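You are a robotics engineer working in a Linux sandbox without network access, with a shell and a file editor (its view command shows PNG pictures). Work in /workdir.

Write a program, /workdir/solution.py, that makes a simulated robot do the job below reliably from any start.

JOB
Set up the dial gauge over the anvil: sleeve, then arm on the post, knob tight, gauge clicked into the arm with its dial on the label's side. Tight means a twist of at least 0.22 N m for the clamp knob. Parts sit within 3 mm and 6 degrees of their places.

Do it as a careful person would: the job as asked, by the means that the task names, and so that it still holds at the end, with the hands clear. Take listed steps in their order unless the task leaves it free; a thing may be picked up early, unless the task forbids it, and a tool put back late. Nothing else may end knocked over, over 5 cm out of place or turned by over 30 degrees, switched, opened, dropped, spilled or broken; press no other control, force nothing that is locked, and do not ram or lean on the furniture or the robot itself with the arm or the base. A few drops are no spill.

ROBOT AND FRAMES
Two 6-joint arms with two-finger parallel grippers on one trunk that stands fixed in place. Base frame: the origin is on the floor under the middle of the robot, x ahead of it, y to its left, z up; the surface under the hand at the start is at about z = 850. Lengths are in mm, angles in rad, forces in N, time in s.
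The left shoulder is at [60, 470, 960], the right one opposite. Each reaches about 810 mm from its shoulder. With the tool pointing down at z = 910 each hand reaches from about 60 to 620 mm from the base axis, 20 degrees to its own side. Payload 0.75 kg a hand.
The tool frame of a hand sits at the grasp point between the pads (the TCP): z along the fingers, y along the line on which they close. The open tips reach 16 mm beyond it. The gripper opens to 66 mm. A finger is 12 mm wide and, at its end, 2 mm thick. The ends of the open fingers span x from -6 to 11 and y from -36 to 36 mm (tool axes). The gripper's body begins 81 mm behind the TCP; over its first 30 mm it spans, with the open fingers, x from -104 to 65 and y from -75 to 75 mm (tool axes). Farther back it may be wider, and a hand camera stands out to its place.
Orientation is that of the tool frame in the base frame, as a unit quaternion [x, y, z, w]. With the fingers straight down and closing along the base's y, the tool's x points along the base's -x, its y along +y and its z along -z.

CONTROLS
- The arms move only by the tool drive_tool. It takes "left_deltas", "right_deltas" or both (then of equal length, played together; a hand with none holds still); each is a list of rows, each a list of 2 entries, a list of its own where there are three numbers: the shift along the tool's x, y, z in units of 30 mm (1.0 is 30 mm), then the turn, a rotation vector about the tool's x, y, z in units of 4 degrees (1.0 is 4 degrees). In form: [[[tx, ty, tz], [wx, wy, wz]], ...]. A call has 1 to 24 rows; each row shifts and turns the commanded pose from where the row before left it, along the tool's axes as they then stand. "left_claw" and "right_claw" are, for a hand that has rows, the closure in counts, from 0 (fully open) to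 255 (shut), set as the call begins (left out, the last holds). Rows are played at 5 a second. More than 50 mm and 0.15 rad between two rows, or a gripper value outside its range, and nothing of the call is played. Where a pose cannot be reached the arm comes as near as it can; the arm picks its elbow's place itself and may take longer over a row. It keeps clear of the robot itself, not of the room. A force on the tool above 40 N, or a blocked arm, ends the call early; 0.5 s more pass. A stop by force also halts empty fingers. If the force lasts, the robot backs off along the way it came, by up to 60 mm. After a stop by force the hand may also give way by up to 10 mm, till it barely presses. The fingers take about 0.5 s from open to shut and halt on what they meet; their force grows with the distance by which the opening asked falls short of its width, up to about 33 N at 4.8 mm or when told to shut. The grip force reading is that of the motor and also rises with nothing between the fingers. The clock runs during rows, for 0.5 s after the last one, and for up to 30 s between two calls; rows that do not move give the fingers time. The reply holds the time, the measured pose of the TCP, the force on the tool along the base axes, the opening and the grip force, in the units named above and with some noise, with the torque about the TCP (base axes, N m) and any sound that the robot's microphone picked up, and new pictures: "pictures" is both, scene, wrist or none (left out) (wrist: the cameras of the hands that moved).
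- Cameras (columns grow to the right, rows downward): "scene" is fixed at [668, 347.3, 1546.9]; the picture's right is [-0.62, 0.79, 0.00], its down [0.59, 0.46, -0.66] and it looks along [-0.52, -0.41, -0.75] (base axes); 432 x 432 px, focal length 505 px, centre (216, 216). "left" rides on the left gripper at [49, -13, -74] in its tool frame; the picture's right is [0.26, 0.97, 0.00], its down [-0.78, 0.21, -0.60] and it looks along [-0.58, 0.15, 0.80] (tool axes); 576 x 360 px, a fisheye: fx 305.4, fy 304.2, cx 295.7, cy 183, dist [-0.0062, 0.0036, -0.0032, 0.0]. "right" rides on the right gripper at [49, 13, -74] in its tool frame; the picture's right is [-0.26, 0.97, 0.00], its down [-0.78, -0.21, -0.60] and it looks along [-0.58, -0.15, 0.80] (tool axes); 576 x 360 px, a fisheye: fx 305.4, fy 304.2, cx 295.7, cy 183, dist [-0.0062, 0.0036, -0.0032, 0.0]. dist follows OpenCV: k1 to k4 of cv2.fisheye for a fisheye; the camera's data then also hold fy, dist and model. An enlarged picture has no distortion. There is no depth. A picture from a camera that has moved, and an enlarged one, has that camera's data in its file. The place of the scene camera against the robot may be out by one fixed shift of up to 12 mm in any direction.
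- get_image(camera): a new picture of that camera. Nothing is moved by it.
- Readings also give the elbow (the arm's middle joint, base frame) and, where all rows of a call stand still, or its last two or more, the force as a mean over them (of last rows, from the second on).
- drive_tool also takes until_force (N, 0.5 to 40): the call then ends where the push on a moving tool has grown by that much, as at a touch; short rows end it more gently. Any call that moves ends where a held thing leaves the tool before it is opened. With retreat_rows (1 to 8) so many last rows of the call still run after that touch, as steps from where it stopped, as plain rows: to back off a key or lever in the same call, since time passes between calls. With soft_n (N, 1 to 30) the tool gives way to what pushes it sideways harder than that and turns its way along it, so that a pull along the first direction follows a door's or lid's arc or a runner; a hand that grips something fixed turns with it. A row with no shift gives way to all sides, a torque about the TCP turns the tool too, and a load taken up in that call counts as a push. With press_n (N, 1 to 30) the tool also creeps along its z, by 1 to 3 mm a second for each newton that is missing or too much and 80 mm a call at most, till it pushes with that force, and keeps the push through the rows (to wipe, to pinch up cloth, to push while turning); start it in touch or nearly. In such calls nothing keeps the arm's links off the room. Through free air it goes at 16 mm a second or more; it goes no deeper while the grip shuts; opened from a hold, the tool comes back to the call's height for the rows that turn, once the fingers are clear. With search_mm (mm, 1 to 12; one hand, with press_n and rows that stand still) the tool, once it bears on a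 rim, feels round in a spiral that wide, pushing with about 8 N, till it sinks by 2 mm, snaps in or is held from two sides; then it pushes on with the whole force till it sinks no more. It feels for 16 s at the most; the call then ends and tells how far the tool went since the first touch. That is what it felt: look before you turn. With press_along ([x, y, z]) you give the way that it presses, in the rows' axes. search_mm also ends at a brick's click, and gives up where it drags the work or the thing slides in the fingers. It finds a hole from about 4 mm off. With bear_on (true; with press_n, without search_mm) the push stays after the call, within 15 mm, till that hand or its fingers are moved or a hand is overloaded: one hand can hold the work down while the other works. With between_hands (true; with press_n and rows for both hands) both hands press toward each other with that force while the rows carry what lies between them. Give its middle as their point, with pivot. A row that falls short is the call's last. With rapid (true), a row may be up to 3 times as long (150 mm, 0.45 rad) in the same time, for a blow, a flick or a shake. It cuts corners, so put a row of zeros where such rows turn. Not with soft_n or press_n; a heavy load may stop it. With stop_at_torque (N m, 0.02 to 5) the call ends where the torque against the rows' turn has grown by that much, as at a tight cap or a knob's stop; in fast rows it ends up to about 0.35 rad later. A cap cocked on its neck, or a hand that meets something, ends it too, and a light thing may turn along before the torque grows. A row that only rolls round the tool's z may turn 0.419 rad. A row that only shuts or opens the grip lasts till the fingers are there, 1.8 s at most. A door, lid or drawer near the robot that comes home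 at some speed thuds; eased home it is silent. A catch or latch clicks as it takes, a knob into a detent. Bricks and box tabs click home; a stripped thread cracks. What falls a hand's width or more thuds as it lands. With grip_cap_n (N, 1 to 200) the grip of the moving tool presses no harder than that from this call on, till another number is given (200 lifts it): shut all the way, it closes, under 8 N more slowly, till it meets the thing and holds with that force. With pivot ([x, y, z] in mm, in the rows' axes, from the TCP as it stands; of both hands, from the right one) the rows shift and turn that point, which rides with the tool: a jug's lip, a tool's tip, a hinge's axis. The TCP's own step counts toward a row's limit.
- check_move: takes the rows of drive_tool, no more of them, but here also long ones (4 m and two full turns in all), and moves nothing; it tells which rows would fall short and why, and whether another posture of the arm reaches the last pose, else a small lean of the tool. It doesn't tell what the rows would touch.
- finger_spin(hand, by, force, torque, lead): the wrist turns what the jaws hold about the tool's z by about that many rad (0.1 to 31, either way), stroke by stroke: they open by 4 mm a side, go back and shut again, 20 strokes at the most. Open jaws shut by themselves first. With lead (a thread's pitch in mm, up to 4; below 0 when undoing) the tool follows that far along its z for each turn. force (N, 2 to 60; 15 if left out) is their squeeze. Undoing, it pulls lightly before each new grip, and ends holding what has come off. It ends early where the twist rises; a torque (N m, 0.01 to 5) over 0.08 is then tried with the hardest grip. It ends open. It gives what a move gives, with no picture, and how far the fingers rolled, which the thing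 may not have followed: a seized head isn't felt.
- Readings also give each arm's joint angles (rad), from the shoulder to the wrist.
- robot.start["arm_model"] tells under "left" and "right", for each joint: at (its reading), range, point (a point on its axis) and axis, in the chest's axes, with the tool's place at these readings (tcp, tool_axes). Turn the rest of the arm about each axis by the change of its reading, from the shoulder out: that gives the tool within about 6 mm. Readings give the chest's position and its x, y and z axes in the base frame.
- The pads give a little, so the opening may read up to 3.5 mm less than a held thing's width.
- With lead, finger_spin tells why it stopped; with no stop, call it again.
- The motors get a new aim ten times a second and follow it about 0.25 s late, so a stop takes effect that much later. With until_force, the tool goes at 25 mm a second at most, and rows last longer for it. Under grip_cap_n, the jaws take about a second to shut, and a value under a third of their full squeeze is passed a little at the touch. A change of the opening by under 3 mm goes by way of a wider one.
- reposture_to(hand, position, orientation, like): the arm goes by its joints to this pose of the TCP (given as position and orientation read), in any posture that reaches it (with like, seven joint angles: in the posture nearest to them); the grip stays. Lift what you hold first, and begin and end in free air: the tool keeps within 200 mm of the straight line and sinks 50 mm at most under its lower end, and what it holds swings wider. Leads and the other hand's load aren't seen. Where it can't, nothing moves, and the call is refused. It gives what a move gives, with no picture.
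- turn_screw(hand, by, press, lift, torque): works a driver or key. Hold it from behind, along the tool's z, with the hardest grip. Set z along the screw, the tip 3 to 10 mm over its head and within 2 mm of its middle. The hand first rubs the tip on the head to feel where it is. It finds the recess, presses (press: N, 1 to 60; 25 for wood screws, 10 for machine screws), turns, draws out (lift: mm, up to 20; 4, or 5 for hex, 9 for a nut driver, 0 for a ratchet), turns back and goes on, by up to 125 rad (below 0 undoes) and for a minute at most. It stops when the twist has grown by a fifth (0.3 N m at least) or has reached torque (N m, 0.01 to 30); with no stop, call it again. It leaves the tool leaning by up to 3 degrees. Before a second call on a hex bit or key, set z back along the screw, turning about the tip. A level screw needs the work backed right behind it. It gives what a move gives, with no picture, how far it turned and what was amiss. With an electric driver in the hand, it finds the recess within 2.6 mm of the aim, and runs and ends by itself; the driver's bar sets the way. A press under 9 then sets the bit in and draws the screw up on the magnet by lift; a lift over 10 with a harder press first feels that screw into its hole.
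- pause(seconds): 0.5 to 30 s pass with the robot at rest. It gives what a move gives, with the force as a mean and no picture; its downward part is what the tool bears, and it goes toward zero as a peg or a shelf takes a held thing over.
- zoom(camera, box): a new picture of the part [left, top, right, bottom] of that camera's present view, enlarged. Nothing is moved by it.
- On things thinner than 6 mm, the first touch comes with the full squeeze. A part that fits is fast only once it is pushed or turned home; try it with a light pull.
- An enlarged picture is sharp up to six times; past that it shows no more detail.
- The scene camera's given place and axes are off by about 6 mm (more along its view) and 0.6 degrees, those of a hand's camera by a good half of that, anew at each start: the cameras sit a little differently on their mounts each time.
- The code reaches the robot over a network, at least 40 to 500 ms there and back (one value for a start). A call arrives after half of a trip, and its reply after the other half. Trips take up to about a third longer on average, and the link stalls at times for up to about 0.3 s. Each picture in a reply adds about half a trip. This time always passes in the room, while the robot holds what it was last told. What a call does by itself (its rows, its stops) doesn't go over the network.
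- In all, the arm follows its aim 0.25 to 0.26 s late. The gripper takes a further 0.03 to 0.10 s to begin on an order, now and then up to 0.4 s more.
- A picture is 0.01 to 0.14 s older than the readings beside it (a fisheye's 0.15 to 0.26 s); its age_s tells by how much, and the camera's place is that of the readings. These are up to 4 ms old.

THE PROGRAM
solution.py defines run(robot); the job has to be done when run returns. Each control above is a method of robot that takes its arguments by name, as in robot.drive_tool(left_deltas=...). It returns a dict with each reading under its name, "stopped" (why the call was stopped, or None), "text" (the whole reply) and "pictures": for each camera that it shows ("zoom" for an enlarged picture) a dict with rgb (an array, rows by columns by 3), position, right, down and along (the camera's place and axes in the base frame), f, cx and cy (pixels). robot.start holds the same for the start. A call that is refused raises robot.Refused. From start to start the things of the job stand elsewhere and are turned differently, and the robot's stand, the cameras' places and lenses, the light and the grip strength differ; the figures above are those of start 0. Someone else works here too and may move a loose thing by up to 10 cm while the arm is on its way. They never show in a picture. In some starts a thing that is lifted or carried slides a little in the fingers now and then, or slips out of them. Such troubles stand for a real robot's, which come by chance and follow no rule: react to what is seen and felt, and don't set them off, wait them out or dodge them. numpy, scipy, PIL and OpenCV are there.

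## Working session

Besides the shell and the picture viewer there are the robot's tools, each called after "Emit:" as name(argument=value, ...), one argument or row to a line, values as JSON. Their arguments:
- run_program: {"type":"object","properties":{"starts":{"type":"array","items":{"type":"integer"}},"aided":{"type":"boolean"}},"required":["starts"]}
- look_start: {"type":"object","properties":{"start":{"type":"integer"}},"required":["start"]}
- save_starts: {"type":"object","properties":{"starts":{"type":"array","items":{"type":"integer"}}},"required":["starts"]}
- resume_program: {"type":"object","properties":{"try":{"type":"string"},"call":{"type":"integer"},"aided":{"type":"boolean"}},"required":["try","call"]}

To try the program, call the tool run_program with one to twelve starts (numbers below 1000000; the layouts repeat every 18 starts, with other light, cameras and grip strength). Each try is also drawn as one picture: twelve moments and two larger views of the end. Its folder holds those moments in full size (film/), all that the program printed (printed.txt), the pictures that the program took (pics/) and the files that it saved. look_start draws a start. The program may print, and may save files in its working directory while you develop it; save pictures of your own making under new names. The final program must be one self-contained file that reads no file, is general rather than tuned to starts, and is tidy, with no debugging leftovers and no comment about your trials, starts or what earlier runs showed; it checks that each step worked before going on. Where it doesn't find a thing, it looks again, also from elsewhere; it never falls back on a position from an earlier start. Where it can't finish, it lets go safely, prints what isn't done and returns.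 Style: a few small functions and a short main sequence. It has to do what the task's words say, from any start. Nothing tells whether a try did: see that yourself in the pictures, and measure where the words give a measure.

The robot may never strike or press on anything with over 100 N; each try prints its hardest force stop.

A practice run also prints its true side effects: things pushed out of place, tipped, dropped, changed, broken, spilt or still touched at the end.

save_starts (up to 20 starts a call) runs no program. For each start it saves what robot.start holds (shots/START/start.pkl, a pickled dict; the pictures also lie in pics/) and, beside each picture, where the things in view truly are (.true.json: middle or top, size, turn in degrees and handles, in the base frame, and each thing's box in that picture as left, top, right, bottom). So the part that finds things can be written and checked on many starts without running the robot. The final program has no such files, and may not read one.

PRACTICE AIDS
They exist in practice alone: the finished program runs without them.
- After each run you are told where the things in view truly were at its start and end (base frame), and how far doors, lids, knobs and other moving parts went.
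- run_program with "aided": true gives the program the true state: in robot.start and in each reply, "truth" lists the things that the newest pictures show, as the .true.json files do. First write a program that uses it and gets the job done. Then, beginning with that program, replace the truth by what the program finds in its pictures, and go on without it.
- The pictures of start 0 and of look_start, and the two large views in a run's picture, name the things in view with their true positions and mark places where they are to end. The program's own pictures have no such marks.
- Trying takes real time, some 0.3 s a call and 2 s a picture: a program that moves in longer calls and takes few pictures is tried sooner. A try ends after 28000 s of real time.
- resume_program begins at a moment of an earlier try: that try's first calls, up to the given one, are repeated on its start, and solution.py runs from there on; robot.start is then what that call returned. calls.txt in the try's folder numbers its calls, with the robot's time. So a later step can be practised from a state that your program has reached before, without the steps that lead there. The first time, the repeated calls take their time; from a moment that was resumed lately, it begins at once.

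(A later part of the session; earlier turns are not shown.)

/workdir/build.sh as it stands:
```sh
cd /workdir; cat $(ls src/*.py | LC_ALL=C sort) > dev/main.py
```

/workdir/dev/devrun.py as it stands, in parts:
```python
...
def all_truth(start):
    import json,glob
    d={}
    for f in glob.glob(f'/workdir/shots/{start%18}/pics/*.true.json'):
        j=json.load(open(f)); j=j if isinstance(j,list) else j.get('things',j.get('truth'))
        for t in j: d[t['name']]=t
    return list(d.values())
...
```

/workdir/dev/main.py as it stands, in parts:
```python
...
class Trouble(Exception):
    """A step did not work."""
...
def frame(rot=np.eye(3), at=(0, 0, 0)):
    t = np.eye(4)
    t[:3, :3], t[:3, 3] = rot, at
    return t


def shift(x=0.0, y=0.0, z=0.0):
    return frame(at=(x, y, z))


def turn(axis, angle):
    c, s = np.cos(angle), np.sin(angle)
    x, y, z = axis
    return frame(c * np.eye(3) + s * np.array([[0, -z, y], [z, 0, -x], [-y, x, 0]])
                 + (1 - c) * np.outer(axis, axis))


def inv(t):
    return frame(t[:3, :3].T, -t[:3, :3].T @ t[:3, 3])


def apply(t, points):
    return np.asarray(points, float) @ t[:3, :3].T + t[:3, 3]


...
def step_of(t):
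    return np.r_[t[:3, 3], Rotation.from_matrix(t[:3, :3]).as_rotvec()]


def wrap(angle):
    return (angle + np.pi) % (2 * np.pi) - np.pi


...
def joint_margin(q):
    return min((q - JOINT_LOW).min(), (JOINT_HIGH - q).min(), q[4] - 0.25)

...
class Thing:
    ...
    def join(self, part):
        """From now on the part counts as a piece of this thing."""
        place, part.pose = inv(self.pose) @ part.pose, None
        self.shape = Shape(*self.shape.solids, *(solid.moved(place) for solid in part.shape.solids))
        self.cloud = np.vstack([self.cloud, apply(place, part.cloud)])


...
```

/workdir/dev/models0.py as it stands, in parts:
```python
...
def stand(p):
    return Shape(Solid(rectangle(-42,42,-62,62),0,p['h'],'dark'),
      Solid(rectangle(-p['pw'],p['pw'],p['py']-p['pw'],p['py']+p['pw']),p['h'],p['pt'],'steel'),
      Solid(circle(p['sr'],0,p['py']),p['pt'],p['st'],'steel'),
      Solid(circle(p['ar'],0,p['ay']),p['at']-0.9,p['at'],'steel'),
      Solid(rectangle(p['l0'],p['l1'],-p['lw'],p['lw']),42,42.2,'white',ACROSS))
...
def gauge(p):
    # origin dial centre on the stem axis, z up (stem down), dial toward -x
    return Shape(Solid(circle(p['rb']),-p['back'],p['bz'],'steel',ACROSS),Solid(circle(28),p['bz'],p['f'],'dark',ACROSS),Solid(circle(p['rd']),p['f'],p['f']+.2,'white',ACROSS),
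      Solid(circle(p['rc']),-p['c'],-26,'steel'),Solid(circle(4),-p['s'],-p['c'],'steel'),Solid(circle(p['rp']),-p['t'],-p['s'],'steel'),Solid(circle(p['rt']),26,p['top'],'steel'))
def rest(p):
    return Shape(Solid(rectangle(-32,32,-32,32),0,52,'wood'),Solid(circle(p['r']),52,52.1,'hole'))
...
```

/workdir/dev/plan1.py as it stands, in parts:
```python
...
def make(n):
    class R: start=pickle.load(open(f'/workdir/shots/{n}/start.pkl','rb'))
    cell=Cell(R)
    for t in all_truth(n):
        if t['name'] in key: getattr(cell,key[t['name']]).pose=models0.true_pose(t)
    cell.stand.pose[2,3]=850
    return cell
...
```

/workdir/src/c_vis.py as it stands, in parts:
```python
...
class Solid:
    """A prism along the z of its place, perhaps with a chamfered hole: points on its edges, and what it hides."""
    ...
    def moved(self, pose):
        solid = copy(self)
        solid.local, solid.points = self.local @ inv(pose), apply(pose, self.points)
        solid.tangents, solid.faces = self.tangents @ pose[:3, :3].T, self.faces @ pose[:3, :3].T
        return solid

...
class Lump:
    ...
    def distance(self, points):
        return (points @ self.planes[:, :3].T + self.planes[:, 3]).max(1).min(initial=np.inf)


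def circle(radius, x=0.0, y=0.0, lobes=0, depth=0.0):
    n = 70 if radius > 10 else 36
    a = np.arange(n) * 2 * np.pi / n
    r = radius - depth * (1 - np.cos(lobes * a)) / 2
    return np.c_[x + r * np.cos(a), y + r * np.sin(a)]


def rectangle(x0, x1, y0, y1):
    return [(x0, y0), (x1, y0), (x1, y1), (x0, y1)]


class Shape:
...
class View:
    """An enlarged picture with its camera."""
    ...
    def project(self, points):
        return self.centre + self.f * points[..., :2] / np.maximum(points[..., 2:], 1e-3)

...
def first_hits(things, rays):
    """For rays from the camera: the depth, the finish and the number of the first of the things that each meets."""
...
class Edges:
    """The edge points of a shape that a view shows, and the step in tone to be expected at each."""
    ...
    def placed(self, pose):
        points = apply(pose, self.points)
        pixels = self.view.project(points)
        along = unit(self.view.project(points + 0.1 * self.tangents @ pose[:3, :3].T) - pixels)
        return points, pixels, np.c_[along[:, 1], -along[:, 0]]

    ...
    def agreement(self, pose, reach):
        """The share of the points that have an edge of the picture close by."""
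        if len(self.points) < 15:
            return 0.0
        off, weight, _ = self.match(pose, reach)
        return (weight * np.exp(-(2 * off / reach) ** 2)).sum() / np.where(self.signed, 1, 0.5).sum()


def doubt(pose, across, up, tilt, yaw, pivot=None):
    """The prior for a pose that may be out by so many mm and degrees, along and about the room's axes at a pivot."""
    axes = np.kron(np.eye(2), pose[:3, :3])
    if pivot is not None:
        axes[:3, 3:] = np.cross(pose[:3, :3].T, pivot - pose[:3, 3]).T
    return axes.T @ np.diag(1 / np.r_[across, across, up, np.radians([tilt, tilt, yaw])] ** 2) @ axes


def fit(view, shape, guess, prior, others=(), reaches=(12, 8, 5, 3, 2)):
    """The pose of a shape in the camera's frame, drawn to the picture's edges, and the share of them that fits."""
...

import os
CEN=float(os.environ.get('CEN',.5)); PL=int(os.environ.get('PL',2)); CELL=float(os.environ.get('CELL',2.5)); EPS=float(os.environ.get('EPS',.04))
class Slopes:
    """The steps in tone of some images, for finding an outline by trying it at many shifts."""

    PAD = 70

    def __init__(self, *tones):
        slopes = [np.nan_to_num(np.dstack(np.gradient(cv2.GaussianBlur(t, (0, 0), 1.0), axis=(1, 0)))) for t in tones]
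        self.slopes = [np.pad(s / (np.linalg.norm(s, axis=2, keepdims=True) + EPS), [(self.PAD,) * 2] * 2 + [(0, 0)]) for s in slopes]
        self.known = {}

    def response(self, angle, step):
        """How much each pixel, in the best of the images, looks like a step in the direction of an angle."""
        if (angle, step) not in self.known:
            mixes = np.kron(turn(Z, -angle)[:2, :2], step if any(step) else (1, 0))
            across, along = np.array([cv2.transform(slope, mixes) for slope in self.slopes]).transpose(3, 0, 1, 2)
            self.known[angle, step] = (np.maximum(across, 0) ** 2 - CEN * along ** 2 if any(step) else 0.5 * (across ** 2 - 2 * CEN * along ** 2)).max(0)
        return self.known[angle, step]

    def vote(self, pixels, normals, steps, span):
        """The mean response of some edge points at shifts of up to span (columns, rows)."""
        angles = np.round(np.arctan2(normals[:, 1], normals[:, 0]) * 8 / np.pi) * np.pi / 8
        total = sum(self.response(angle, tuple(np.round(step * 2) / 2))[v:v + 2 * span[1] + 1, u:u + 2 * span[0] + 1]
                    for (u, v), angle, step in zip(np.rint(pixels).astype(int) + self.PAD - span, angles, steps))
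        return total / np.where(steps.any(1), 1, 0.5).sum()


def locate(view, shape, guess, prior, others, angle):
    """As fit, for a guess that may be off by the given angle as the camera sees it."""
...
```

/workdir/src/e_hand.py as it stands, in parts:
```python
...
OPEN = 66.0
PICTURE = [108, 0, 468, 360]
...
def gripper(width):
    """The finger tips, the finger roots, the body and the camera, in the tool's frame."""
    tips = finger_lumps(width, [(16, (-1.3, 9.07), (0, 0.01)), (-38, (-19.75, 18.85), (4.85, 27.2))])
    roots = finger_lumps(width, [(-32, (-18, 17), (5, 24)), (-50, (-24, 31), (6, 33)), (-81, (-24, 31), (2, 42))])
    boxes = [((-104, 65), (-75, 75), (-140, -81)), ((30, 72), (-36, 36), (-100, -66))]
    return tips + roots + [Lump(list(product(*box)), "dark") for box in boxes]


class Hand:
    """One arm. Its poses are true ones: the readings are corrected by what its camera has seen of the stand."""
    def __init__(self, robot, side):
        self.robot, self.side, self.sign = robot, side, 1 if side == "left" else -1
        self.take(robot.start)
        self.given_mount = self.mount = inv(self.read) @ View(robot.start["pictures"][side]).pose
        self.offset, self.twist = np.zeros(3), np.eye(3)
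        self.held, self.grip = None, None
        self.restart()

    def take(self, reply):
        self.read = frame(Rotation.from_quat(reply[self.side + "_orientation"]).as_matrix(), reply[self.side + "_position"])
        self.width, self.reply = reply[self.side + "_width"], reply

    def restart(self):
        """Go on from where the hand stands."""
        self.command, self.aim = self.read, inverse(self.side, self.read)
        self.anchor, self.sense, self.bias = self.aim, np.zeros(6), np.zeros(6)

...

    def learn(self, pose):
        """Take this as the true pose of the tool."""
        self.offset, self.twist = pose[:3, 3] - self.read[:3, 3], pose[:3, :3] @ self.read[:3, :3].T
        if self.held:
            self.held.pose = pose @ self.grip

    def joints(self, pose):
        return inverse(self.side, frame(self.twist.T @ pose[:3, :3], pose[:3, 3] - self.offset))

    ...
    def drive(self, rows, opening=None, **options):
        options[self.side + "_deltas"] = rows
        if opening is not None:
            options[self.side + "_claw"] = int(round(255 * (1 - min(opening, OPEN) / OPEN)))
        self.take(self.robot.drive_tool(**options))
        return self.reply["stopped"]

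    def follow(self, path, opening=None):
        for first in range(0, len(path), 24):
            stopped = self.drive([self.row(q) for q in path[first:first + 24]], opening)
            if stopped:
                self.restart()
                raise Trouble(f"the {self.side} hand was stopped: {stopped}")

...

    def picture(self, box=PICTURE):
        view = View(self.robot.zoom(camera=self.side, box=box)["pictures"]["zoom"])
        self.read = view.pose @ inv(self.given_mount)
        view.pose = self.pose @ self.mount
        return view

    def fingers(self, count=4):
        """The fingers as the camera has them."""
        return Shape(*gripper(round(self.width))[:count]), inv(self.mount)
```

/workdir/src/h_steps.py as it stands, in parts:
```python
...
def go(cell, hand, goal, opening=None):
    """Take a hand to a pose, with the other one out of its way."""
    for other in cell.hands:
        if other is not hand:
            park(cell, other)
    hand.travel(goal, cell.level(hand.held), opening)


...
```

```bash
cd /workdir
python3 - <<'E'
p='src/c_vis.py'; s=open(p).read()
a=s.index('import os\nCEN'); b=s.index('class Slopes:'); s=s[:a]+s[b:]
s=s.replace("+ EPS), [(self","+ 0.04), [(self")
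s=s.replace("""            self.known[angle, step] = (np.maximum(across, 0) ** 2 - CEN * along ** 2 if any(step) else 0.5 * (across ** 2 - 2 * CEN * along ** 2)).max(0)
""","""            fitting = np.maximum(across, 0) ** 2 if any(step) else 0.5 * across ** 2
            self.known[angle, step] = (fitting - 0.6 * along ** 2).max(0)
""")
open(p,'w').write(s)
E
cat > src/d_things.py <<'E'


# ---------------------------------------------------------------- the things of the job

BENCH = 850.0
POST, ANVIL = 38.0, -34.0
FACING = turn(Y, -np.pi / 2)

# Stand: origin under its middle, label toward -x. Arm: origin under its square hole, bar along x.
# Gauge: origin in the middle of its body, stem down, dial toward -x.
STAND = Shape(Solid(rectangle(-42, 42, -62, 62), 0, 38.2, "dark", glossy=True),
              Solid(circle(16, 0, ANVIL), 43.9, 44.8, "steel"),
              Solid(rectangle(-8.5, 8.5, POST - 8.5, POST + 8.5), 38.2, 90.8, "steel"),
              Solid(circle(4, 0, POST), 90.8, 103.3, "steel"),
              Solid(rectangle(12.5, 29, -45.3, 45.3), 42, 42.2, "white", FACING, glossy=True))
REST = Shape(Solid(rectangle(-32, 32, -32, 32), 0, 52, "wood"), Solid(circle(4.65), 52, 52.1, "hole"))
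SLEEVE = Shape(Solid(circle(17), 0, 35, "yellow", hole=circle(12.35), chamfer=1.2))
ARM = Shape(Solid(rectangle(-15.8, 30.3, -16, 16), 0, 17.6, "blue", hole=rectangle(-9.3, 9.3, -9.3, 9.3), chamfer=1.4),
            Solid(rectangle(30.3, 83, -10.9, 10.9), 0, 17.6, "blue", hole=circle(4.2, POST - ANVIL)),
            Solid(circle(8.5, POST - ANVIL), 17.6, 17.7, "yellow", hole=circle(5.6, POST - ANVIL)))
KNOB = Shape(Solid(circle(17, lobes=7, depth=2.3), 14.1, 25.6, "dark"), Solid(circle(11), 0, 14.1, "dark"))
CASE = Shape(Solid(circle(27.1), -8.6, 7, "steel", FACING), Solid(circle(28), 7, 11, "dark", FACING),
             Solid(circle(25.3), 11, 11.2, "white", FACING))
SPINDLE = Shape(Solid(circle(7), -32.2, -26, "steel"), Solid(circle(4), -54.4, -32.2, "steel"),
                Solid(circle(1.55), -77.3, -54.4, "steel"), Solid(circle(2.6), 26, 33.9, "steel"),
                Solid(rectangle(0, 19, -0.4, 0.4), 11.2, 11.3, "dark", FACING))
GAUGE = Shape(*CASE.solids, *SPINDLE.solids)

# Where the parts sit on the stand, and the gauge in the arm and in its rest. The arm droops till it is clamped.
SLEEVE_SEAT = shift(0, POST, 39)
ARM_SEAT = shift(0, POST, 74) @ turn(Z, -np.pi / 2)
DROOP = shift(17) @ turn(Y, 0.05) @ shift(-17)
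KNOB_SEAT, THREAD, PITCH = shift(0, POST, 92), 8.5, 1.25
IN_ARM = shift(POST - ANVIL, 0, 50) @ turn(Z, np.pi / 2)
IN_REST = shift(z=84.3)

Grasp = namedtuple("Grasp", "tool width worth")
# A way to lie on the bench: the pose, the heights of the outline seen from above, and the turn after which it repeats.
Lie = namedtuple("Lie", "pose heights period")


class Thing:
    """A thing of the job: its shape, its ways to lie and to be held, the turns that leave it alike, and where it is."""

    def __init__(self, name, shape, lies, grasps=(), twins=(np.eye(4),)):
        self.name, self.lies, self.grasps, self.twins = name, lies, grasps, twins
        self.reshape(shape)
        self.pose = self.hint = None

    def reshape(self, shape):
        filled = np.vstack([s.points.mean(0) + k * (s.points - s.points.mean(0)) for s in shape.solids for k in (1, 0.5)])
        self.shape, self.cloud = shape, filled[np.unique(np.floor(filled / 4), axis=0, return_index=True)[1]]

    def lose(self):
        if self.pose is not None:
            self.pose, self.hint = None, self.pose[:2, 3]


def leaning(place, lean, depth, flip=0, along=3.0):
    """A tool pose that comes down the z of a place and closes along its y, leaning by so many degrees."""
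    return place @ turn(Y, np.radians(180 - lean)) @ turn(Z, np.radians(flip)) @ shift(-along, 0, depth)


def from_above(place, width, depth, flips=(0,)):
    return [Grasp(leaning(place, lean, depth, flip), width, -abs(lean) / 4)
            for lean in (0, 10, -10, 18, -18, 26, -26, 34, -34) for flip in flips]


def spins(count):
    return [turn(Z, k * 2 * np.pi / count) for k in range(count)]


def make_things():
    by_rim = [Grasp(leaning(turn(X, np.radians(roll)) @ FACING, lean, depth, flip), 56, depth / 3 - abs(roll) / 10)
              for roll in range(-48, 49, 12) for lean in range(-40, 221, 10) for depth in (-10.5, -2) for flip in (0, 180)]
    upright = np.eye(4)
    return [Thing("stand", STAND, [Lie(upright, (39, 0), 360)]),
            Thing("rest", REST, [Lie(upright, (52,), 90)]),
            Thing("sleeve", SLEEVE, [Lie(upright, (35,), 10)], from_above(shift(z=22), 34, -5), spins(24)),
            Thing("arm", ARM, [Lie(upright, (18,), 360)], from_above(shift(5, 0, 11), 32, -9, (0, 180))),
            Thing("knob", KNOB, [Lie(upright, (24,), 50)], from_above(shift(z=20), 33, -6), spins(24)),
            Thing("gauge", GAUGE, [Lie(shift(z=10) @ inv(FACING), (21,), 10), Lie(shift(z=11) @ FACING, (20,), 10)], by_rim)]
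E
cat > src/f_look.py <<'E'


# ---------------------------------------------------------------- looking

FITS = 0.4
CELL = 1.6
GRID = np.stack(np.meshgrid(np.arange(160, 640, CELL), np.arange(-400, 440, CELL), [BENCH], indexing="ij"), -1)[:, :, 0]


def covered(view, things):
    """The pixels of a view that some things cover, with a little to spare."""
    mask = np.zeros(view.rgb.shape[:2], np.uint8)
    for shape, pose in things:
        for solid in shape.solids:
            points = apply(pose, solid.points)
            if (points[:, 2] > 5).sum() > 2:
                cv2.fillConvexPoly(mask, cv2.convexHull(view.project(points[points[:, 2] > 5]).astype(np.int32)), 1)
    return cv2.dilate(mask, np.ones((9, 9))) > 0


def onto_grid(view, image, hidden, height=0):
    """An image of a view, laid out on the bench's grid for what lies at the given height; nan where it isn't seen."""
    pixels = view.project(apply(inv(view.pose), GRID + height * Z)).astype(np.float32)
    image = cv2.GaussianBlur(image, (0, 0), 1.2)
    image[hidden] = np.nan
    return cv2.remap(image, pixels, None, cv2.INTER_LINEAR, borderValue=(np.nan,) * 4)


class Cell:
    """The two hands and what is known of the bench."""

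    def __init__(self, robot):
        self.hands = [Hand(robot, side) for side in ("left", "right")]
        self.things = make_things()
        self.stand, self.rest, self.sleeve, self.arm, self.knob, self.gauge = self.things
        self.mounted = {}
        self.palest = self.latest = np.full(GRID.shape[:2], np.nan, np.float32)

    def mount(self, part, place):
        """Count a part as a piece of the stand, or with no place as a thing of its own."""
        part.pose = self.stand.pose @ self.mounted.pop(part) if place is None else None
        if place is not None:
            self.mounted[part] = place
        self.stand.reshape(Shape(*STAND.solids, *(s.moved(at) for t, at in self.mounted.items() for s in t.shape.solids)))

    def others(self, thing):
        return [t for t in self.things if t is not thing and t.pose is not None]

    def obstacles(self, thing):
        return np.vstack([apply(t.pose, t.cloud) for t in self.others(thing)] + [[(400, 0, BENCH)]])

    def level(self, thing=None):
        """A height at which the hand passes over everything."""
        return max(self.obstacles(thing)[:, 2].max(), BENCH + 120) + 22

    def hiders(self, hand, view, thing):
        """What else a view may show, with its poses in the camera's frame."""
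        return [(t.shape, inv(view.pose) @ t.pose) for t in self.others(thing)] + [hand.fingers()]

    def chart(self, hand, view):
        """Note how pale the bench is where a view shows it: clutter, and what lies beyond its edge, is darker."""
        pale = onto_grid(view, view.rgb.min(2).astype(np.float32), covered(view, self.hiders(hand, view, None)))
        if hand.white is None:
            hand.white = np.nanpercentile(pale[np.linalg.norm(GRID - self.stand.pose[:3, 3], axis=2) < 150], 70)
        self.palest = np.fmax(self.palest, pale / hand.white)
        self.latest = np.where(np.isnan(pale), self.latest, pale / hand.white)

    def clutter(self):
        return GRID[::2, ::2][self.latest[::2, ::2] < 0.28] + 16 * Z

    def sight(self, hand, view, thing, prior, angle=None):
        """Where a view shows a thing that is about where it was thought to be, or None."""
        view.pose = hand.pose @ hand.mount
        guess, hiders = inv(view.pose) @ thing.pose, self.hiders(hand, view, thing)
        if len(Edges(view, thing.shape, guess, hiders).points) < 50:
            return None
        if angle:
            pose, score = locate(view, thing.shape, guess, prior, hiders, angle)
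        else:
            pose, score = fit(view, thing.shape, guess, prior, hiders)
        return view.pose @ pose if score > FITS else None

    def look(self, hand):
        """A new picture, with the held thing's place in the hand brought up to date."""
        view = hand.picture()
        if hand.held:
            hand.held.pose = hand.pose @ hand.grip
            found = self.sight(hand, view, hand.held, doubt(hand.held.pose, 3, 3, 4, 3), 0.1)
            if found is None:
                raise Trouble(f"the {hand.held.name} is not seen in the {hand.side} hand")
            hand.held.pose, hand.grip = found, inv(hand.pose) @ found
        return view

    def bearings(self, hand, view, thing, spread=(5, 5, 2, 2), angle=0.1):
        """Correct the hand's pose by a thing whose pose is known. True if the view shows it."""
        found = self.sight(hand, view, thing, doubt(thing.pose, *spread, hand.pose[:3, 3]), angle)
        if found is not None:
            hand.learn(thing.pose @ inv(found) @ hand.pose, hand.read)
            view.pose = hand.pose @ hand.mount
        return found is not None

    def track(self, hand, view, thing, spread=(8, 3, 1.5, 5), angle=0.12):
        """Correct the pose of a thing. True if the view shows it."""
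        found = self.sight(hand, view, thing, doubt(thing.pose, *spread), angle)
        if found is not None:
            thing.pose = found
        return found is not None
E
cat > src/f_m_find.py <<'E'


# ---------------------------------------------------------------- finding

FOUND = 0.52
SPOTS = [(420, 0), (310, 130), (310, -130), (460, 170), (460, -170), (350, 280), (290, 0), (500, 0)]


def likely_poses(view, hidden, shape, lie):
    """The few poses at which the outline of a shape, lying one way, best matches a view."""
    far, span, found = 4000.0, np.array(GRID.shape[1::-1]) // 2, []
    plan = View({"rgb": np.zeros(GRID.shape), "position": GRID[0, 0] + (lie.heights[0] + far) * Z,
                 "right": Y, "down": X, "along": -Z, "f": far / CELL, "cx": 0.5, "cy": 0.5})
    slopes = Slopes(*(onto_grid(view, view.tone, hidden, height) for height in lie.heights))
    middle = apply(lie.pose, shape.points).mean(0) * (1, 1, 0)
    for yaw in np.radians(np.arange(0, lie.period, 10)):
        pose = shift(*GRID[span[1], span[0]]) @ turn(Z, yaw) @ shift(*-middle) @ lie.pose
        edges = Edges(plan, shape, inv(plan.pose) @ pose, most=120)
        votes = slopes.vote(*edges.placed(inv(plan.pose) @ pose)[1:], edges.step, span)
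        for _ in range(6):
            v, u = np.unravel_index(votes.argmax(), votes.shape)
            found.append((votes[v, u], shift((v - span[1]) * CELL, (u - span[0]) * CELL) @ pose))
            votes[max(v - 12, 0):v + 13, max(u - 12, 0):u + 13] = 0
    kept = []
    for _, pose in sorted(found, key=lambda f: -f[0]):
        if len(kept) < 6 and all(np.linalg.norm(step_of(inv(pose) @ other) * (1, 1, 1, 14, 14, 14)) > 20 for other in kept):
            kept.append(pose)
    return kept


def search(view, shape, poses, hiders, tilt):
    """Of the fits from some poses, the best: its score, scaled down by how much of the thing is hidden, and its pose."""
    best = (0.0, poses[0])
    for pose in poses:
        found, score = locate(view, shape, inv(view.pose) @ pose, doubt(pose, 10, 2 * tilt, tilt, 10), hiders, 0.04)
        shown = (len(Edges(view, shape, found, hiders).points) / max(len(Edges(view, shape, found).points), 1)
                 * view.holds(view.project(apply(found, shape.points))).mean())
        best = max(best, (score * np.sqrt(shown), view.pose @ found), key=lambda b: b[0])
    return best


def with_spindle(view, pose, hiders):
    """The pose of a gauge's case, turned about the dial to where a view shows the spindle; None if that is not plain."""
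    turns, evidence = np.radians(np.arange(0, 360, 2.5)), []
    for angle in turns:
        turned = inv(view.pose) @ pose @ turn(X, angle)
        edges = Edges(view, SPINDLE, turned, hiders + [(CASE, turned)])
        evidence.append((edges.agreement(turned, 3) - 0.15) * len(edges.points))
    best = np.argmax(evidence)
    rival = np.array(evidence)[np.abs(wrap(turns - turns[best])) > 0.3].max()
    return pose @ turn(X, turns[best]) if evidence[best] > max(14, 1.4 * rival) else None


def scan_for_gauge(cell, view, hiders):
    poses = [pose for lie in cell.gauge.lies for pose in likely_poses(view, covered(view, hiders), CASE, lie)]
    score, pose = search(view, CASE, poses, hiders, 4)
    if cell.rest.pose is not None:
        standing = [inv(view.pose) @ cell.rest.pose @ IN_REST @ spin for spin in spins(48)]
        standing.sort(key=lambda p: -Edges(view, CASE, p, hiders).agreement(p, 6))
        upright = search(view, CASE, [view.pose @ p for p in standing[:4]], hiders, 1)
        if upright[0] > score:
            return upright
    turned = with_spindle(view, pose, hiders) if score > FOUND else None
    return (min(score, FOUND), pose) if turned is None else (score, turned)


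def scan(cell, hand, view, thing):
    """The pose at which a view shows a thing that may be anywhere, or None. A near miss is kept as a hint."""
    hiders = cell.hiders(hand, view, thing)
    if thing is cell.gauge:
        score, pose = scan_for_gauge(cell, view, hiders)
    else:
        outline = Shape(*thing.shape.solids[:3])
        poses = [pose for lie in thing.lies for pose in likely_poses(view, covered(view, hiders), outline, lie)]
        score, pose = search(view, thing.shape, poses, hiders, 5 if thing is cell.stand else 1.5)
        if thing is cell.stand:
            score, pose = search(view, thing.shape, [pose @ spin for spin in spins(4)], hiders, 5)
    if score > FOUND - 0.06:
        thing.hint = pose[:2, 3]
    return pose if score > FOUND else None


def take_in(cell, hand, view):
    """Look in a view for every thing whose place is not known."""
    for thing in cell.things:
        if thing.pose is None and thing not in cell.mounted:
            thing.pose = scan(cell, hand, view, thing)
    cell.chart(hand, view)


def lookouts(cell, thing, hands):
    """Hands and poses to look from: at a thing's hint and all over the bench by turns, each time from a new side."""
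    tried = []
    for spot in SPOTS * 2:
        for point in ([spot] if thing.hint is None else [thing.hint, spot]):
            for yaw, hand in product((45, 100, -10, 150, -60), sorted(hands, key=lambda h: -h.sign * point[1])):
                pose = shift(*point, BENCH) @ turn(Z, -hand.sign * np.radians(yaw)) @ shift(-115, 0, 215) @ turn(Y, 3.0)
                new = all(np.linalg.norm(step_of(inv(pose) @ old) * (1, 1, 1, 90, 90, 90)) > 60 for old in tried)
                if new and pose[0, 3] > 150 and joint_margin(hand.joints(pose)) > 0.1:
                    tried.append(pose)
                    yield hand, pose
                    break


def find(cell, thing):
    """Look from one place after another till the place of a thing is known."""
    for hand, pose in lookouts(cell, thing, cell.hands):
        if thing.pose is not None:
            return
        go(cell, hand, pose, OPEN)
        view = cell.look(hand)
        cell.bearings(hand, view, cell.stand)
        take_in(cell, hand, view)
    if thing.pose is None:
        raise Trouble(f"the {thing.name} was not found")


def sight_stand(cell, hand):
    """A view of the stand, the tool's reading with it, and the tool's pose in the stand's frame."""
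    for _, pose in lookouts(cell, cell.stand, [hand]):
        go(cell, hand, pose, OPEN)
        view = hand.picture()
        hand.calibrate(view)
        found = scan(cell, hand, view, cell.stand)
        if found is not None:
            return view, hand.read, inv(found) @ hand.pose
    raise Trouble(f"the {hand.side} camera did not find the stand")


def find_stand(cell):
    """Find the stand with both hands and put it where their readings agree best. All else is measured from it."""
    sightings = [sight_stand(cell, hand) for hand in cell.hands]
    read, seen = (np.array([complex(*apply(s[k], x * X)[:2]) for s in sightings for x in (-40, 40)]) for k in (1, 2))
    yaw = np.angle(np.vdot(seen - seen.mean(), read - read.mean()))
    middle = read.mean() - np.exp(1j * yaw) * seen.mean()
    cell.stand.pose = shift(middle.real, middle.imag, BENCH) @ turn(Z, yaw)
    for hand, (view, reading, tool) in zip(cell.hands, sightings):
        hand.learn(cell.stand.pose @ tool, reading)
        view.pose = cell.stand.pose @ tool @ hand.mount
        take_in(cell, hand, view)
E
python3 - <<'E'
p='/workdir/src/e_hand.py'; s=open(p).read()
s=s.replace("""        self.held, self.grip = None, None
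""","""        self.held = self.grip = self.grasp = self.white = None
""")
s=s.replace('''    def learn(self, pose):
        """Take this as the true pose of the tool."""
        self.offset, self.twist = pose[:3, 3] - self.read[:3, 3], pose[:3, :3] @ self.read[:3, :3].T
        if self.held:
            self.held.pose = pose @ self.grip
''','''    def learn(self, pose, read):
        """Take this as the true pose of the tool at a reading."""
        self.offset, self.twist = pose[:3, 3] - read[:3, 3], pose[:3, :3] @ read[:3, :3].T
        if self.held:
            self.held.pose = self.pose @ self.grip
''')
s=s.replace('''        self.take(self.robot.drive_tool(**options))
        return self.reply["stopped"]
''','''        self.take(self.robot.drive_tool(**options))
        if self.reply["stopped"]:
            self.restart()
        if self.held:
            self.held.pose = self.pose @ self.grip
            if self.width < self.grasp.width - 7:
                raise Trouble(f"the {self.held.name} slipped out of the {self.side} hand")
        return self.reply["stopped"]
''')
s=s.replace('''            if stopped:
                self.restart()
                raise''','''            if stopped:
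                raise''')
s=s.replace('''    def picture(self, box=PICTURE):
        view = View(self.robot.zoom(camera=self.side, box=box)["pictures"]["zoom"])''','''    def press(self, force, **options):
        """Push straight down till the tool bears with a force."""
        self.drive([[[0, 0, 0], [0, 0, 0]]] * 3, press_n=force, press_along=(-self.pose[2, :3]).tolist(), **options)
        self.restart()

    def picture(self):
        view = View(self.robot.zoom(camera=self.side, box=PICTURE)["pictures"]["zoom"])''')
s=s.replace('''    def fingers(self, count=4):
        """The fingers as the camera has them."""
        return Shape(*gripper(round(self.width))[:count]), inv(self.mount)
''','''    def fingers(self):
        """The fingers as the camera has them."""
        return Shape(*gripper(round(self.width))[:4]), inv(self.mount)

    def calibrate(self, view):
        """Find how the camera sits on its mount from a view of the open fingers."""
        lumps, given = gripper(OPEN), inv(self.given_mount)
        found, score = locate(view, Shape(*lumps[:2]), given, doubt(self.pose, 3, 3, 0.3, 0.3), [(Shape(*lumps[2:4]), given)], 0.1)
        if score > self.calibrated:
            self.mount, self.calibrated = inv(found), score
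        view.pose = self.pose @ self.mount
''')
s=s.replace("        self.offset, self.twist = np.zeros(3), np.eye(3)\n","        self.offset, self.twist, self.calibrated = np.zeros(3), np.eye(3), FITS\n")
open(p,'w').write(s)
E
cat > src/g_plan.py <<'E'


# ---------------------------------------------------------------- choosing a hand, a grasp and a way

HOVER = 55.0
# A hand and a grasp, the thing's pose in the tool's frame, the pose that it is taken to, and what it is put into there.
Move = namedtuple("Move", "merit hand grasp grip goal base")


def opening_for(grasp):
    return min(OPEN, grasp.width + 16)


def clearance(tool, opening, points):
    """The least distance from the hand at a pose to some points."""
    points = apply(inv(tool), points)
    points = points[(np.abs(points - (-20, 0, -60)) < (105, 95, 100)).all(1)]
    return min(lump.distance(points) for lump in gripper(opening))


def merit(hand, tool, opening, obstacles, rise):
    """How well a hand can come down to a pose from so far above it; -inf if it can't."""
    margin = min(joint_margin(hand.joints(shift(z=z) @ tool)) for z in (0, rise))
    if margin < 0.04:
        return -np.inf
    lowest = [apply(tool, lump.corners)[:, 2].min() - BENCH for lump in gripper(opening)]
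    if min(lowest) < 0.5 or min(lowest[2:]) < 10:
        return -np.inf
    room = min(clearance(shift(z=z) @ tool, opening, obstacles) for z in (0, rise / 3, rise * 2 / 3, rise))
    return -np.inf if room < 0.5 else 12 * np.log(min(room, 12) / 12) + 40 * min(margin - 0.25, 0)


def outlook(hand, tool, points, hiders):
    """The share of some points that the camera of a hand at a pose sees past some shapes in the tool's frame."""
    points = apply(inv(tool @ hand.mount), points)
    rays = points / np.maximum(points[:, 2:], 1)
    clear = first_hits([(shape, inv(hand.mount) @ at) for shape, at in hiders], rays)[0] > points[:, 2]
    return np.mean(clear & (np.abs(rays[:, :2]) < 0.6).all(1))


def holds(thing, pose, ways, obstacles, rise=HOVER):
    """Those of some ways (hand, number of the grasp) that can hold a thing at a pose: the merit and the pose's best twin."""
    found = {}
    for hand, k in ways:
        grasp = thing.grasps[k]
        best = max(((merit(hand, pose @ twin @ grasp.tool, opening_for(grasp), obstacles, rise), pose @ twin)
                    for twin in thing.twins), key=lambda m: m[0])
        if best[0] > -np.inf:
            found[hand, k] = best[0] + grasp.worth / 2, best[1]
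    return found


def best_ways(table):
    """The best few ways for each hand."""
    ranked = sorted(table, key=lambda way: -table[way][0])
    return [way for side in ("left", "right") for way in [w for w in ranked if w[0].side == side][:24]]


def link(thing, start, here, there, base):
    """The best move from a pose to another with a way that holds the thing at both."""
    moves = [Move(-np.inf, *[None] * 5)]
    for hand, k in (way for way in here if way in there):
        (a, picked), (b, placed) = here[hand, k], there[hand, k]
        twin = inv(picked) @ start
        moves.append(Move(a + b, hand, thing.grasps[k], inv(thing.grasps[k].tool) @ twin, placed @ twin, base))
    return max(moves, key=lambda move: move.merit)


def free_poses(cell, thing):
    """Poses on the free bench in front of the arms, with the thing lying the way up that it does now."""
    lie = max(thing.lies, key=lambda lie: lie.pose[2, :3] @ thing.pose[2, :3])
    free = (cell.palest > 0.62).astype(np.uint8)
    room, others = cv2.distanceTransform(free, cv2.DIST_L2, 3) * CELL, cKDTree(cell.obstacles(thing)[:, :2])
    turns = spins(1 if len(thing.twins) > 1 else 12)
    for x, y, spin in product(range(260, 400, 25), range(-160, 161, 40), turns):
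        pose = shift(x, y, BENCH) @ spin @ lie.pose
        points = apply(pose, thing.cloud)[:, :2]
        cells = np.rint((points - GRID[0, 0, :2]) / CELL).astype(int)
        if room[cells[:, 0], cells[:, 1]].min() > 10 and others.query(points)[0].min() > 22:
            yield pose


def plan(cell, thing, goal, rise, clutter):
    """The next move toward a goal: straight there, or first to where the thing can be taken anew."""
    obstacles = np.vstack([cell.obstacles(thing), clutter])
    ways = list(product(cell.hands, range(len(thing.grasps))))
    here, there = holds(thing, thing.pose, ways, obstacles), holds(thing, goal, ways, cell.obstacles(thing), rise)
    near = apply(cell.stand.pose, cell.stand.cloud[::8])
    for (hand, k), (score, pose) in there.items():
        grasp = thing.grasps[k]
        hiders = [(thing.shape, inv(grasp.tool)), (Shape(*gripper(grasp.width)[:4]), np.eye(4))]
        there[hand, k] = score + 60 * min(outlook(hand, shift(z=rise - 16) @ pose @ grasp.tool, near, hiders) - 0.35, 0), pose
    best = link(thing, thing.pose, here, there, cell.stand)
    if best.merit > -22:
        return best
    stations = [(pose, None) for pose in free_poses(cell, thing)]
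    if thing is cell.gauge and cell.rest.pose is not None:
        stations += [(cell.rest.pose @ IN_REST @ spin, cell.rest) for spin in spins(24)]
    for pose, base in stations:
        first = link(thing, thing.pose, here, holds(thing, pose, best_ways(here), obstacles), base)
        if first.merit > best.merit + 12:
            second = link(thing, pose, holds(thing, pose, best_ways(there), obstacles), there, cell.stand)
            onward = max(second.merit, -200 - np.linalg.norm(pose[:2, 3] - (300, -60)) / 5) - (20 if base else 12)
            best = max(best, first._replace(merit=first.merit + onward), key=lambda move: move.merit)
    return best


def vantage(cell, hand, thing, tool):
    """A pose back from the given one, and turned like it, from which the hand's camera sees most of a thing."""
    lumps = np.vstack([lump.corners for lump in gripper(OPEN)] + ([apply(hand.grip, hand.held.cloud)] if hand.held else []))
    hiders = [(hand.fingers()[0], np.eye(4))] + ([(hand.held.shape, hand.grip)] if hand.held else [])
    points, low = apply(thing.pose, thing.cloud[::8]), cell.obstacles(hand.held)[:, 2].max() + 14

    def worth(pose):
        if joint_margin(hand.joints(pose)) < 0.03 or apply(pose, lumps)[:, 2].min() < low:
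            return -1.0
        return outlook(hand, pose, points, hiders) - np.linalg.norm((pose - tool)[:3, 3]) / 600
    steps = (-60, -30, 0, 30, 60)
    return max((shift(x, y, z) @ tool for x in steps for y in steps for z in (20, 50, 80, 110)), key=worth)
E
cat > dev/plan3.py <<'E'
from plan1 import *
def chart(cell,n):
    S=cell.stand.pose; P=np.ones(GRID.shape[:2],np.float32); P[(GRID[...,0]<S[0,3]-195)|(GRID[...,1]<S[1,3]-210)]=.45; L=P.copy()
    for t in all_truth(n):
        if t['name'] in('parts scale','ink pad'):
            q=apply(inv(shift(*t['centre'])@turn(Z,np.radians(t['yaw']))),GRID); m=(np.abs(q[...,:2])<np.array(t['size'][:2])/2).all(2); P[m]=L[m]=.1
    cell.palest,cell.latest=P,L
def one(n):
    cell=make(n); S=cell.stand.pose; chart(cell,n); out=[]
    if n==14: cell.gauge.pose=cell.gauge.pose@shift(z=-43)@turn(Y,np.pi)
    for t,place,rise in [(cell.sleeve,SLEEVE_SEAT,72),(cell.arm,ARM_SEAT,37),(cell.knob,KNOB_SEAT@shift(z=8.5),25),(cell.gauge,ARM_SEAT@IN_ARM,68)]:
        s=t.name+':'; t0=time.time()
        if n==0 and t is cell.gauge: t.pose=shift(*t.pose[:2,3],850)@turn(Z,np.arctan2(t.pose[1,2],t.pose[0,2])+np.pi)@t.lies[1].pose
        for leg in range(4):
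            m=plan(cell,t,S@place,rise,cell.clutter())
            if m.hand is None: s+=' NONE'; break
            tool=t.pose@inv(m.grip); room=clearance(tool,opening_for(m.grasp),np.vstack([cell.obstacles(t),cell.clutter()]))
            s+=f" {m.hand.side[0]}{m.merit:.0f}(room {min(room,99):.0f} lean {np.degrees(np.arccos(-tool[2,2])):.0f}/{np.degrees(np.arccos(-(m.goal@inv(m.grip))[2,2])):.0f})>"+(m.base.name if m.base else f'{m.goal[0,3]:.0f},{m.goal[1,3]:.0f}')
            if m.base is cell.stand: break
            t.pose=m.goal
        cell.mount(t,place); out.append(s+f' {time.time()-t0:.0f}s')
    return f'{n} '+' | '.join(out)
if __name__=='__main__':
    import multiprocessing as mp
    with mp.Pool(2) as p:
        for r in p.imap(one,eval(sys.argv[1])): print(r,flush=True)
E
sed -i '/^HOVER/d' src/h_steps.py; sh build.sh; export OMP_NUM_THREADS=1 OPENBLAS_NUM_THREADS=1; time python3 dev/plan3.py 'range(18)'
```

```text
0 sleeve: l-2(room 17 lean 10/10)>stand 1s | arm: NONE 0s | knob: l-2(room 10 lean 0/0)>stand 1s | gauge: r-24(room 14 lean 20/70)>rest r-1(room 17 lean 50/50)>stand 18s
1 sleeve: r-16(room 29 lean 34/34)>stand 0s | arm: r-7(room 27 lean 0/0)>stand 0s | knob: r-1(room 55 lean 0/0)>stand 0s | gauge: l-24(room 20 lean 40/40)>310,-120 r-4(room 15 lean 20/70)>stand 6s
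2 sleeve: l-6(room 31 lean 26/26)>stand 1s | arm: r-7(room 19 lean 0/0)>stand 0s | knob: r-2(room 26 lean 10/10)>stand 1s | gauge: r-38(room 4 lean 40/40)>260,-160 r-4(room 50 lean 20/70)>stand 13s
3 sleeve: l-4(room 47 lean 10/10)>stand 0s | arm: r-11(room 12 lean 10/10)>stand 0s | knob: r-4(room 31 lean 18/18)>stand 1s | gauge: r-8(room 11 lean 20/74)>stand 1s
4 sleeve: r-2(room 49 lean 10/10)>stand 1s | arm: NONE 0s | knob: r-2(room 33 lean 10/10)>stand 1s | gauge: r-4(room 24 lean 40/50)>stand 2s
5 sleeve: l-2(room 20 lean 10/10)>stand 1s | arm: l-7(room 17 lean 0/0)>stand 0s | knob: l-0(room 15 lean 0/0)>stand 1s | gauge: r-4(room 99 lean 40/50)>stand 2s
6 sleeve: l-2(room 14 lean 10/10)>stand 1s | arm: l-7(room 27 lean 0/0)>stand 0s | knob: l-2(room 30 lean 10/10)>stand 1s | gauge: r-49(room 1 lean 30/30)>310,-40 l-4(room 52 lean 20/70)>stand 3s
7 sleeve: l-2(room 40 lean 10/10)>stand 1s | arm: l-7(room 22 lean 0/0)>stand 0s | knob: l-6(room 28 lean 26/26)>stand 0s | gauge: l-4(room 87 lean 20/70)>stand 1s
8 sleeve: l-6(room 13 lean 26/26)>stand 1s | arm: l-13(room 29 lean 26/26)>stand 0s | knob: r-6(room 22 lean 26/26)>stand 0s | gauge: r-11(room 11 lean 10/81)>stand 1s
9 sleeve: l-2(room 23 lean 10/10)>stand 0s | arm: l-7(room 37 lean 0/0)>stand 0s | knob: l0(room 39 lean 0/0)>stand 1s | gauge: l-19(room 16 lean 20/20)>310,-80 r-4(room 37 lean 20/70)>stand 12s
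10 sleeve: l-6(room 36 lean 26/26)>stand 0s | arm: r-25(room 14 lean 0/0)>310,-40 l-13(room 26 lean 26/26)>stand 3s | knob: l-6(room 54 lean 26/26)>stand 0s | gauge: l-19(room 16 lean 30/30)>310,-120 r-4(room 99 lean 40/50)>stand 13s
11 sleeve: l-6(room 38 lean 26/26)>stand 0s | arm: r-8(room 60 lean 0/0)>stand 0s | knob: r-2(room 16 lean 10/10)>stand 1s | gauge: l-20(room 12 lean 40/40)>260,-80 r-4(room 99 lean 30/60)>stand 18s
12 sleeve: l-4(room 49 lean 10/10)>stand 1s | arm: l-12(room 34 lean 18/18)>stand 0s | knob: r-4(room 23 lean 18/18)>stand 0s | gauge: r-26(room 7 lean 20/77)>stand 7s
13 sleeve: r-6(room 23 lean 26/26)>stand 0s | arm: l-13(room 99 lean 26/26)>stand 0s | knob: l-6(room 99 lean 26/26)>stand 0s | gauge: r-6(room 10 lean 0/90)>stand 2s
14 sleeve: r-4(room 13 lean 18/18)>stand 1s | arm: r-11(room 50 lean 10/10)>stand 0s | knob: l-4(room 18 lean 18/18)>stand 1s | gauge: r-34(room 6 lean 20/70)>rest r-1(room 17 lean 50/50)>stand 9s
15 sleeve: l-2(room 16 lean 10/10)>stand 0s | arm: l-7(room 53 lean 0/0)>stand 0s | knob: l-2(room 15 lean 10/10)>stand 1s | gauge: l-4(room 30 lean 20/70)>stand 1s
16 sleeve: r-2(room 16 lean 10/10)>stand 1s | arm: l-13(room 99 lean 26/26)>stand 0s | knob: r-2(room 43 lean 10/10)>stand 1s | gauge: r-10(room 10 lean 54/54)>stand 1s
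17 sleeve: l-8(room 13 lean 34/34)>stand 0s | arm: l-17(room 99 lean 34/34)>stand 0s | knob: r-4(room 53 lean 18/18)>stand 1s | gauge: r-4(room 99 lean 10/80)>stand 1s
real	1m10.217s
user	2m16.934s
sys	0m0.246s
```

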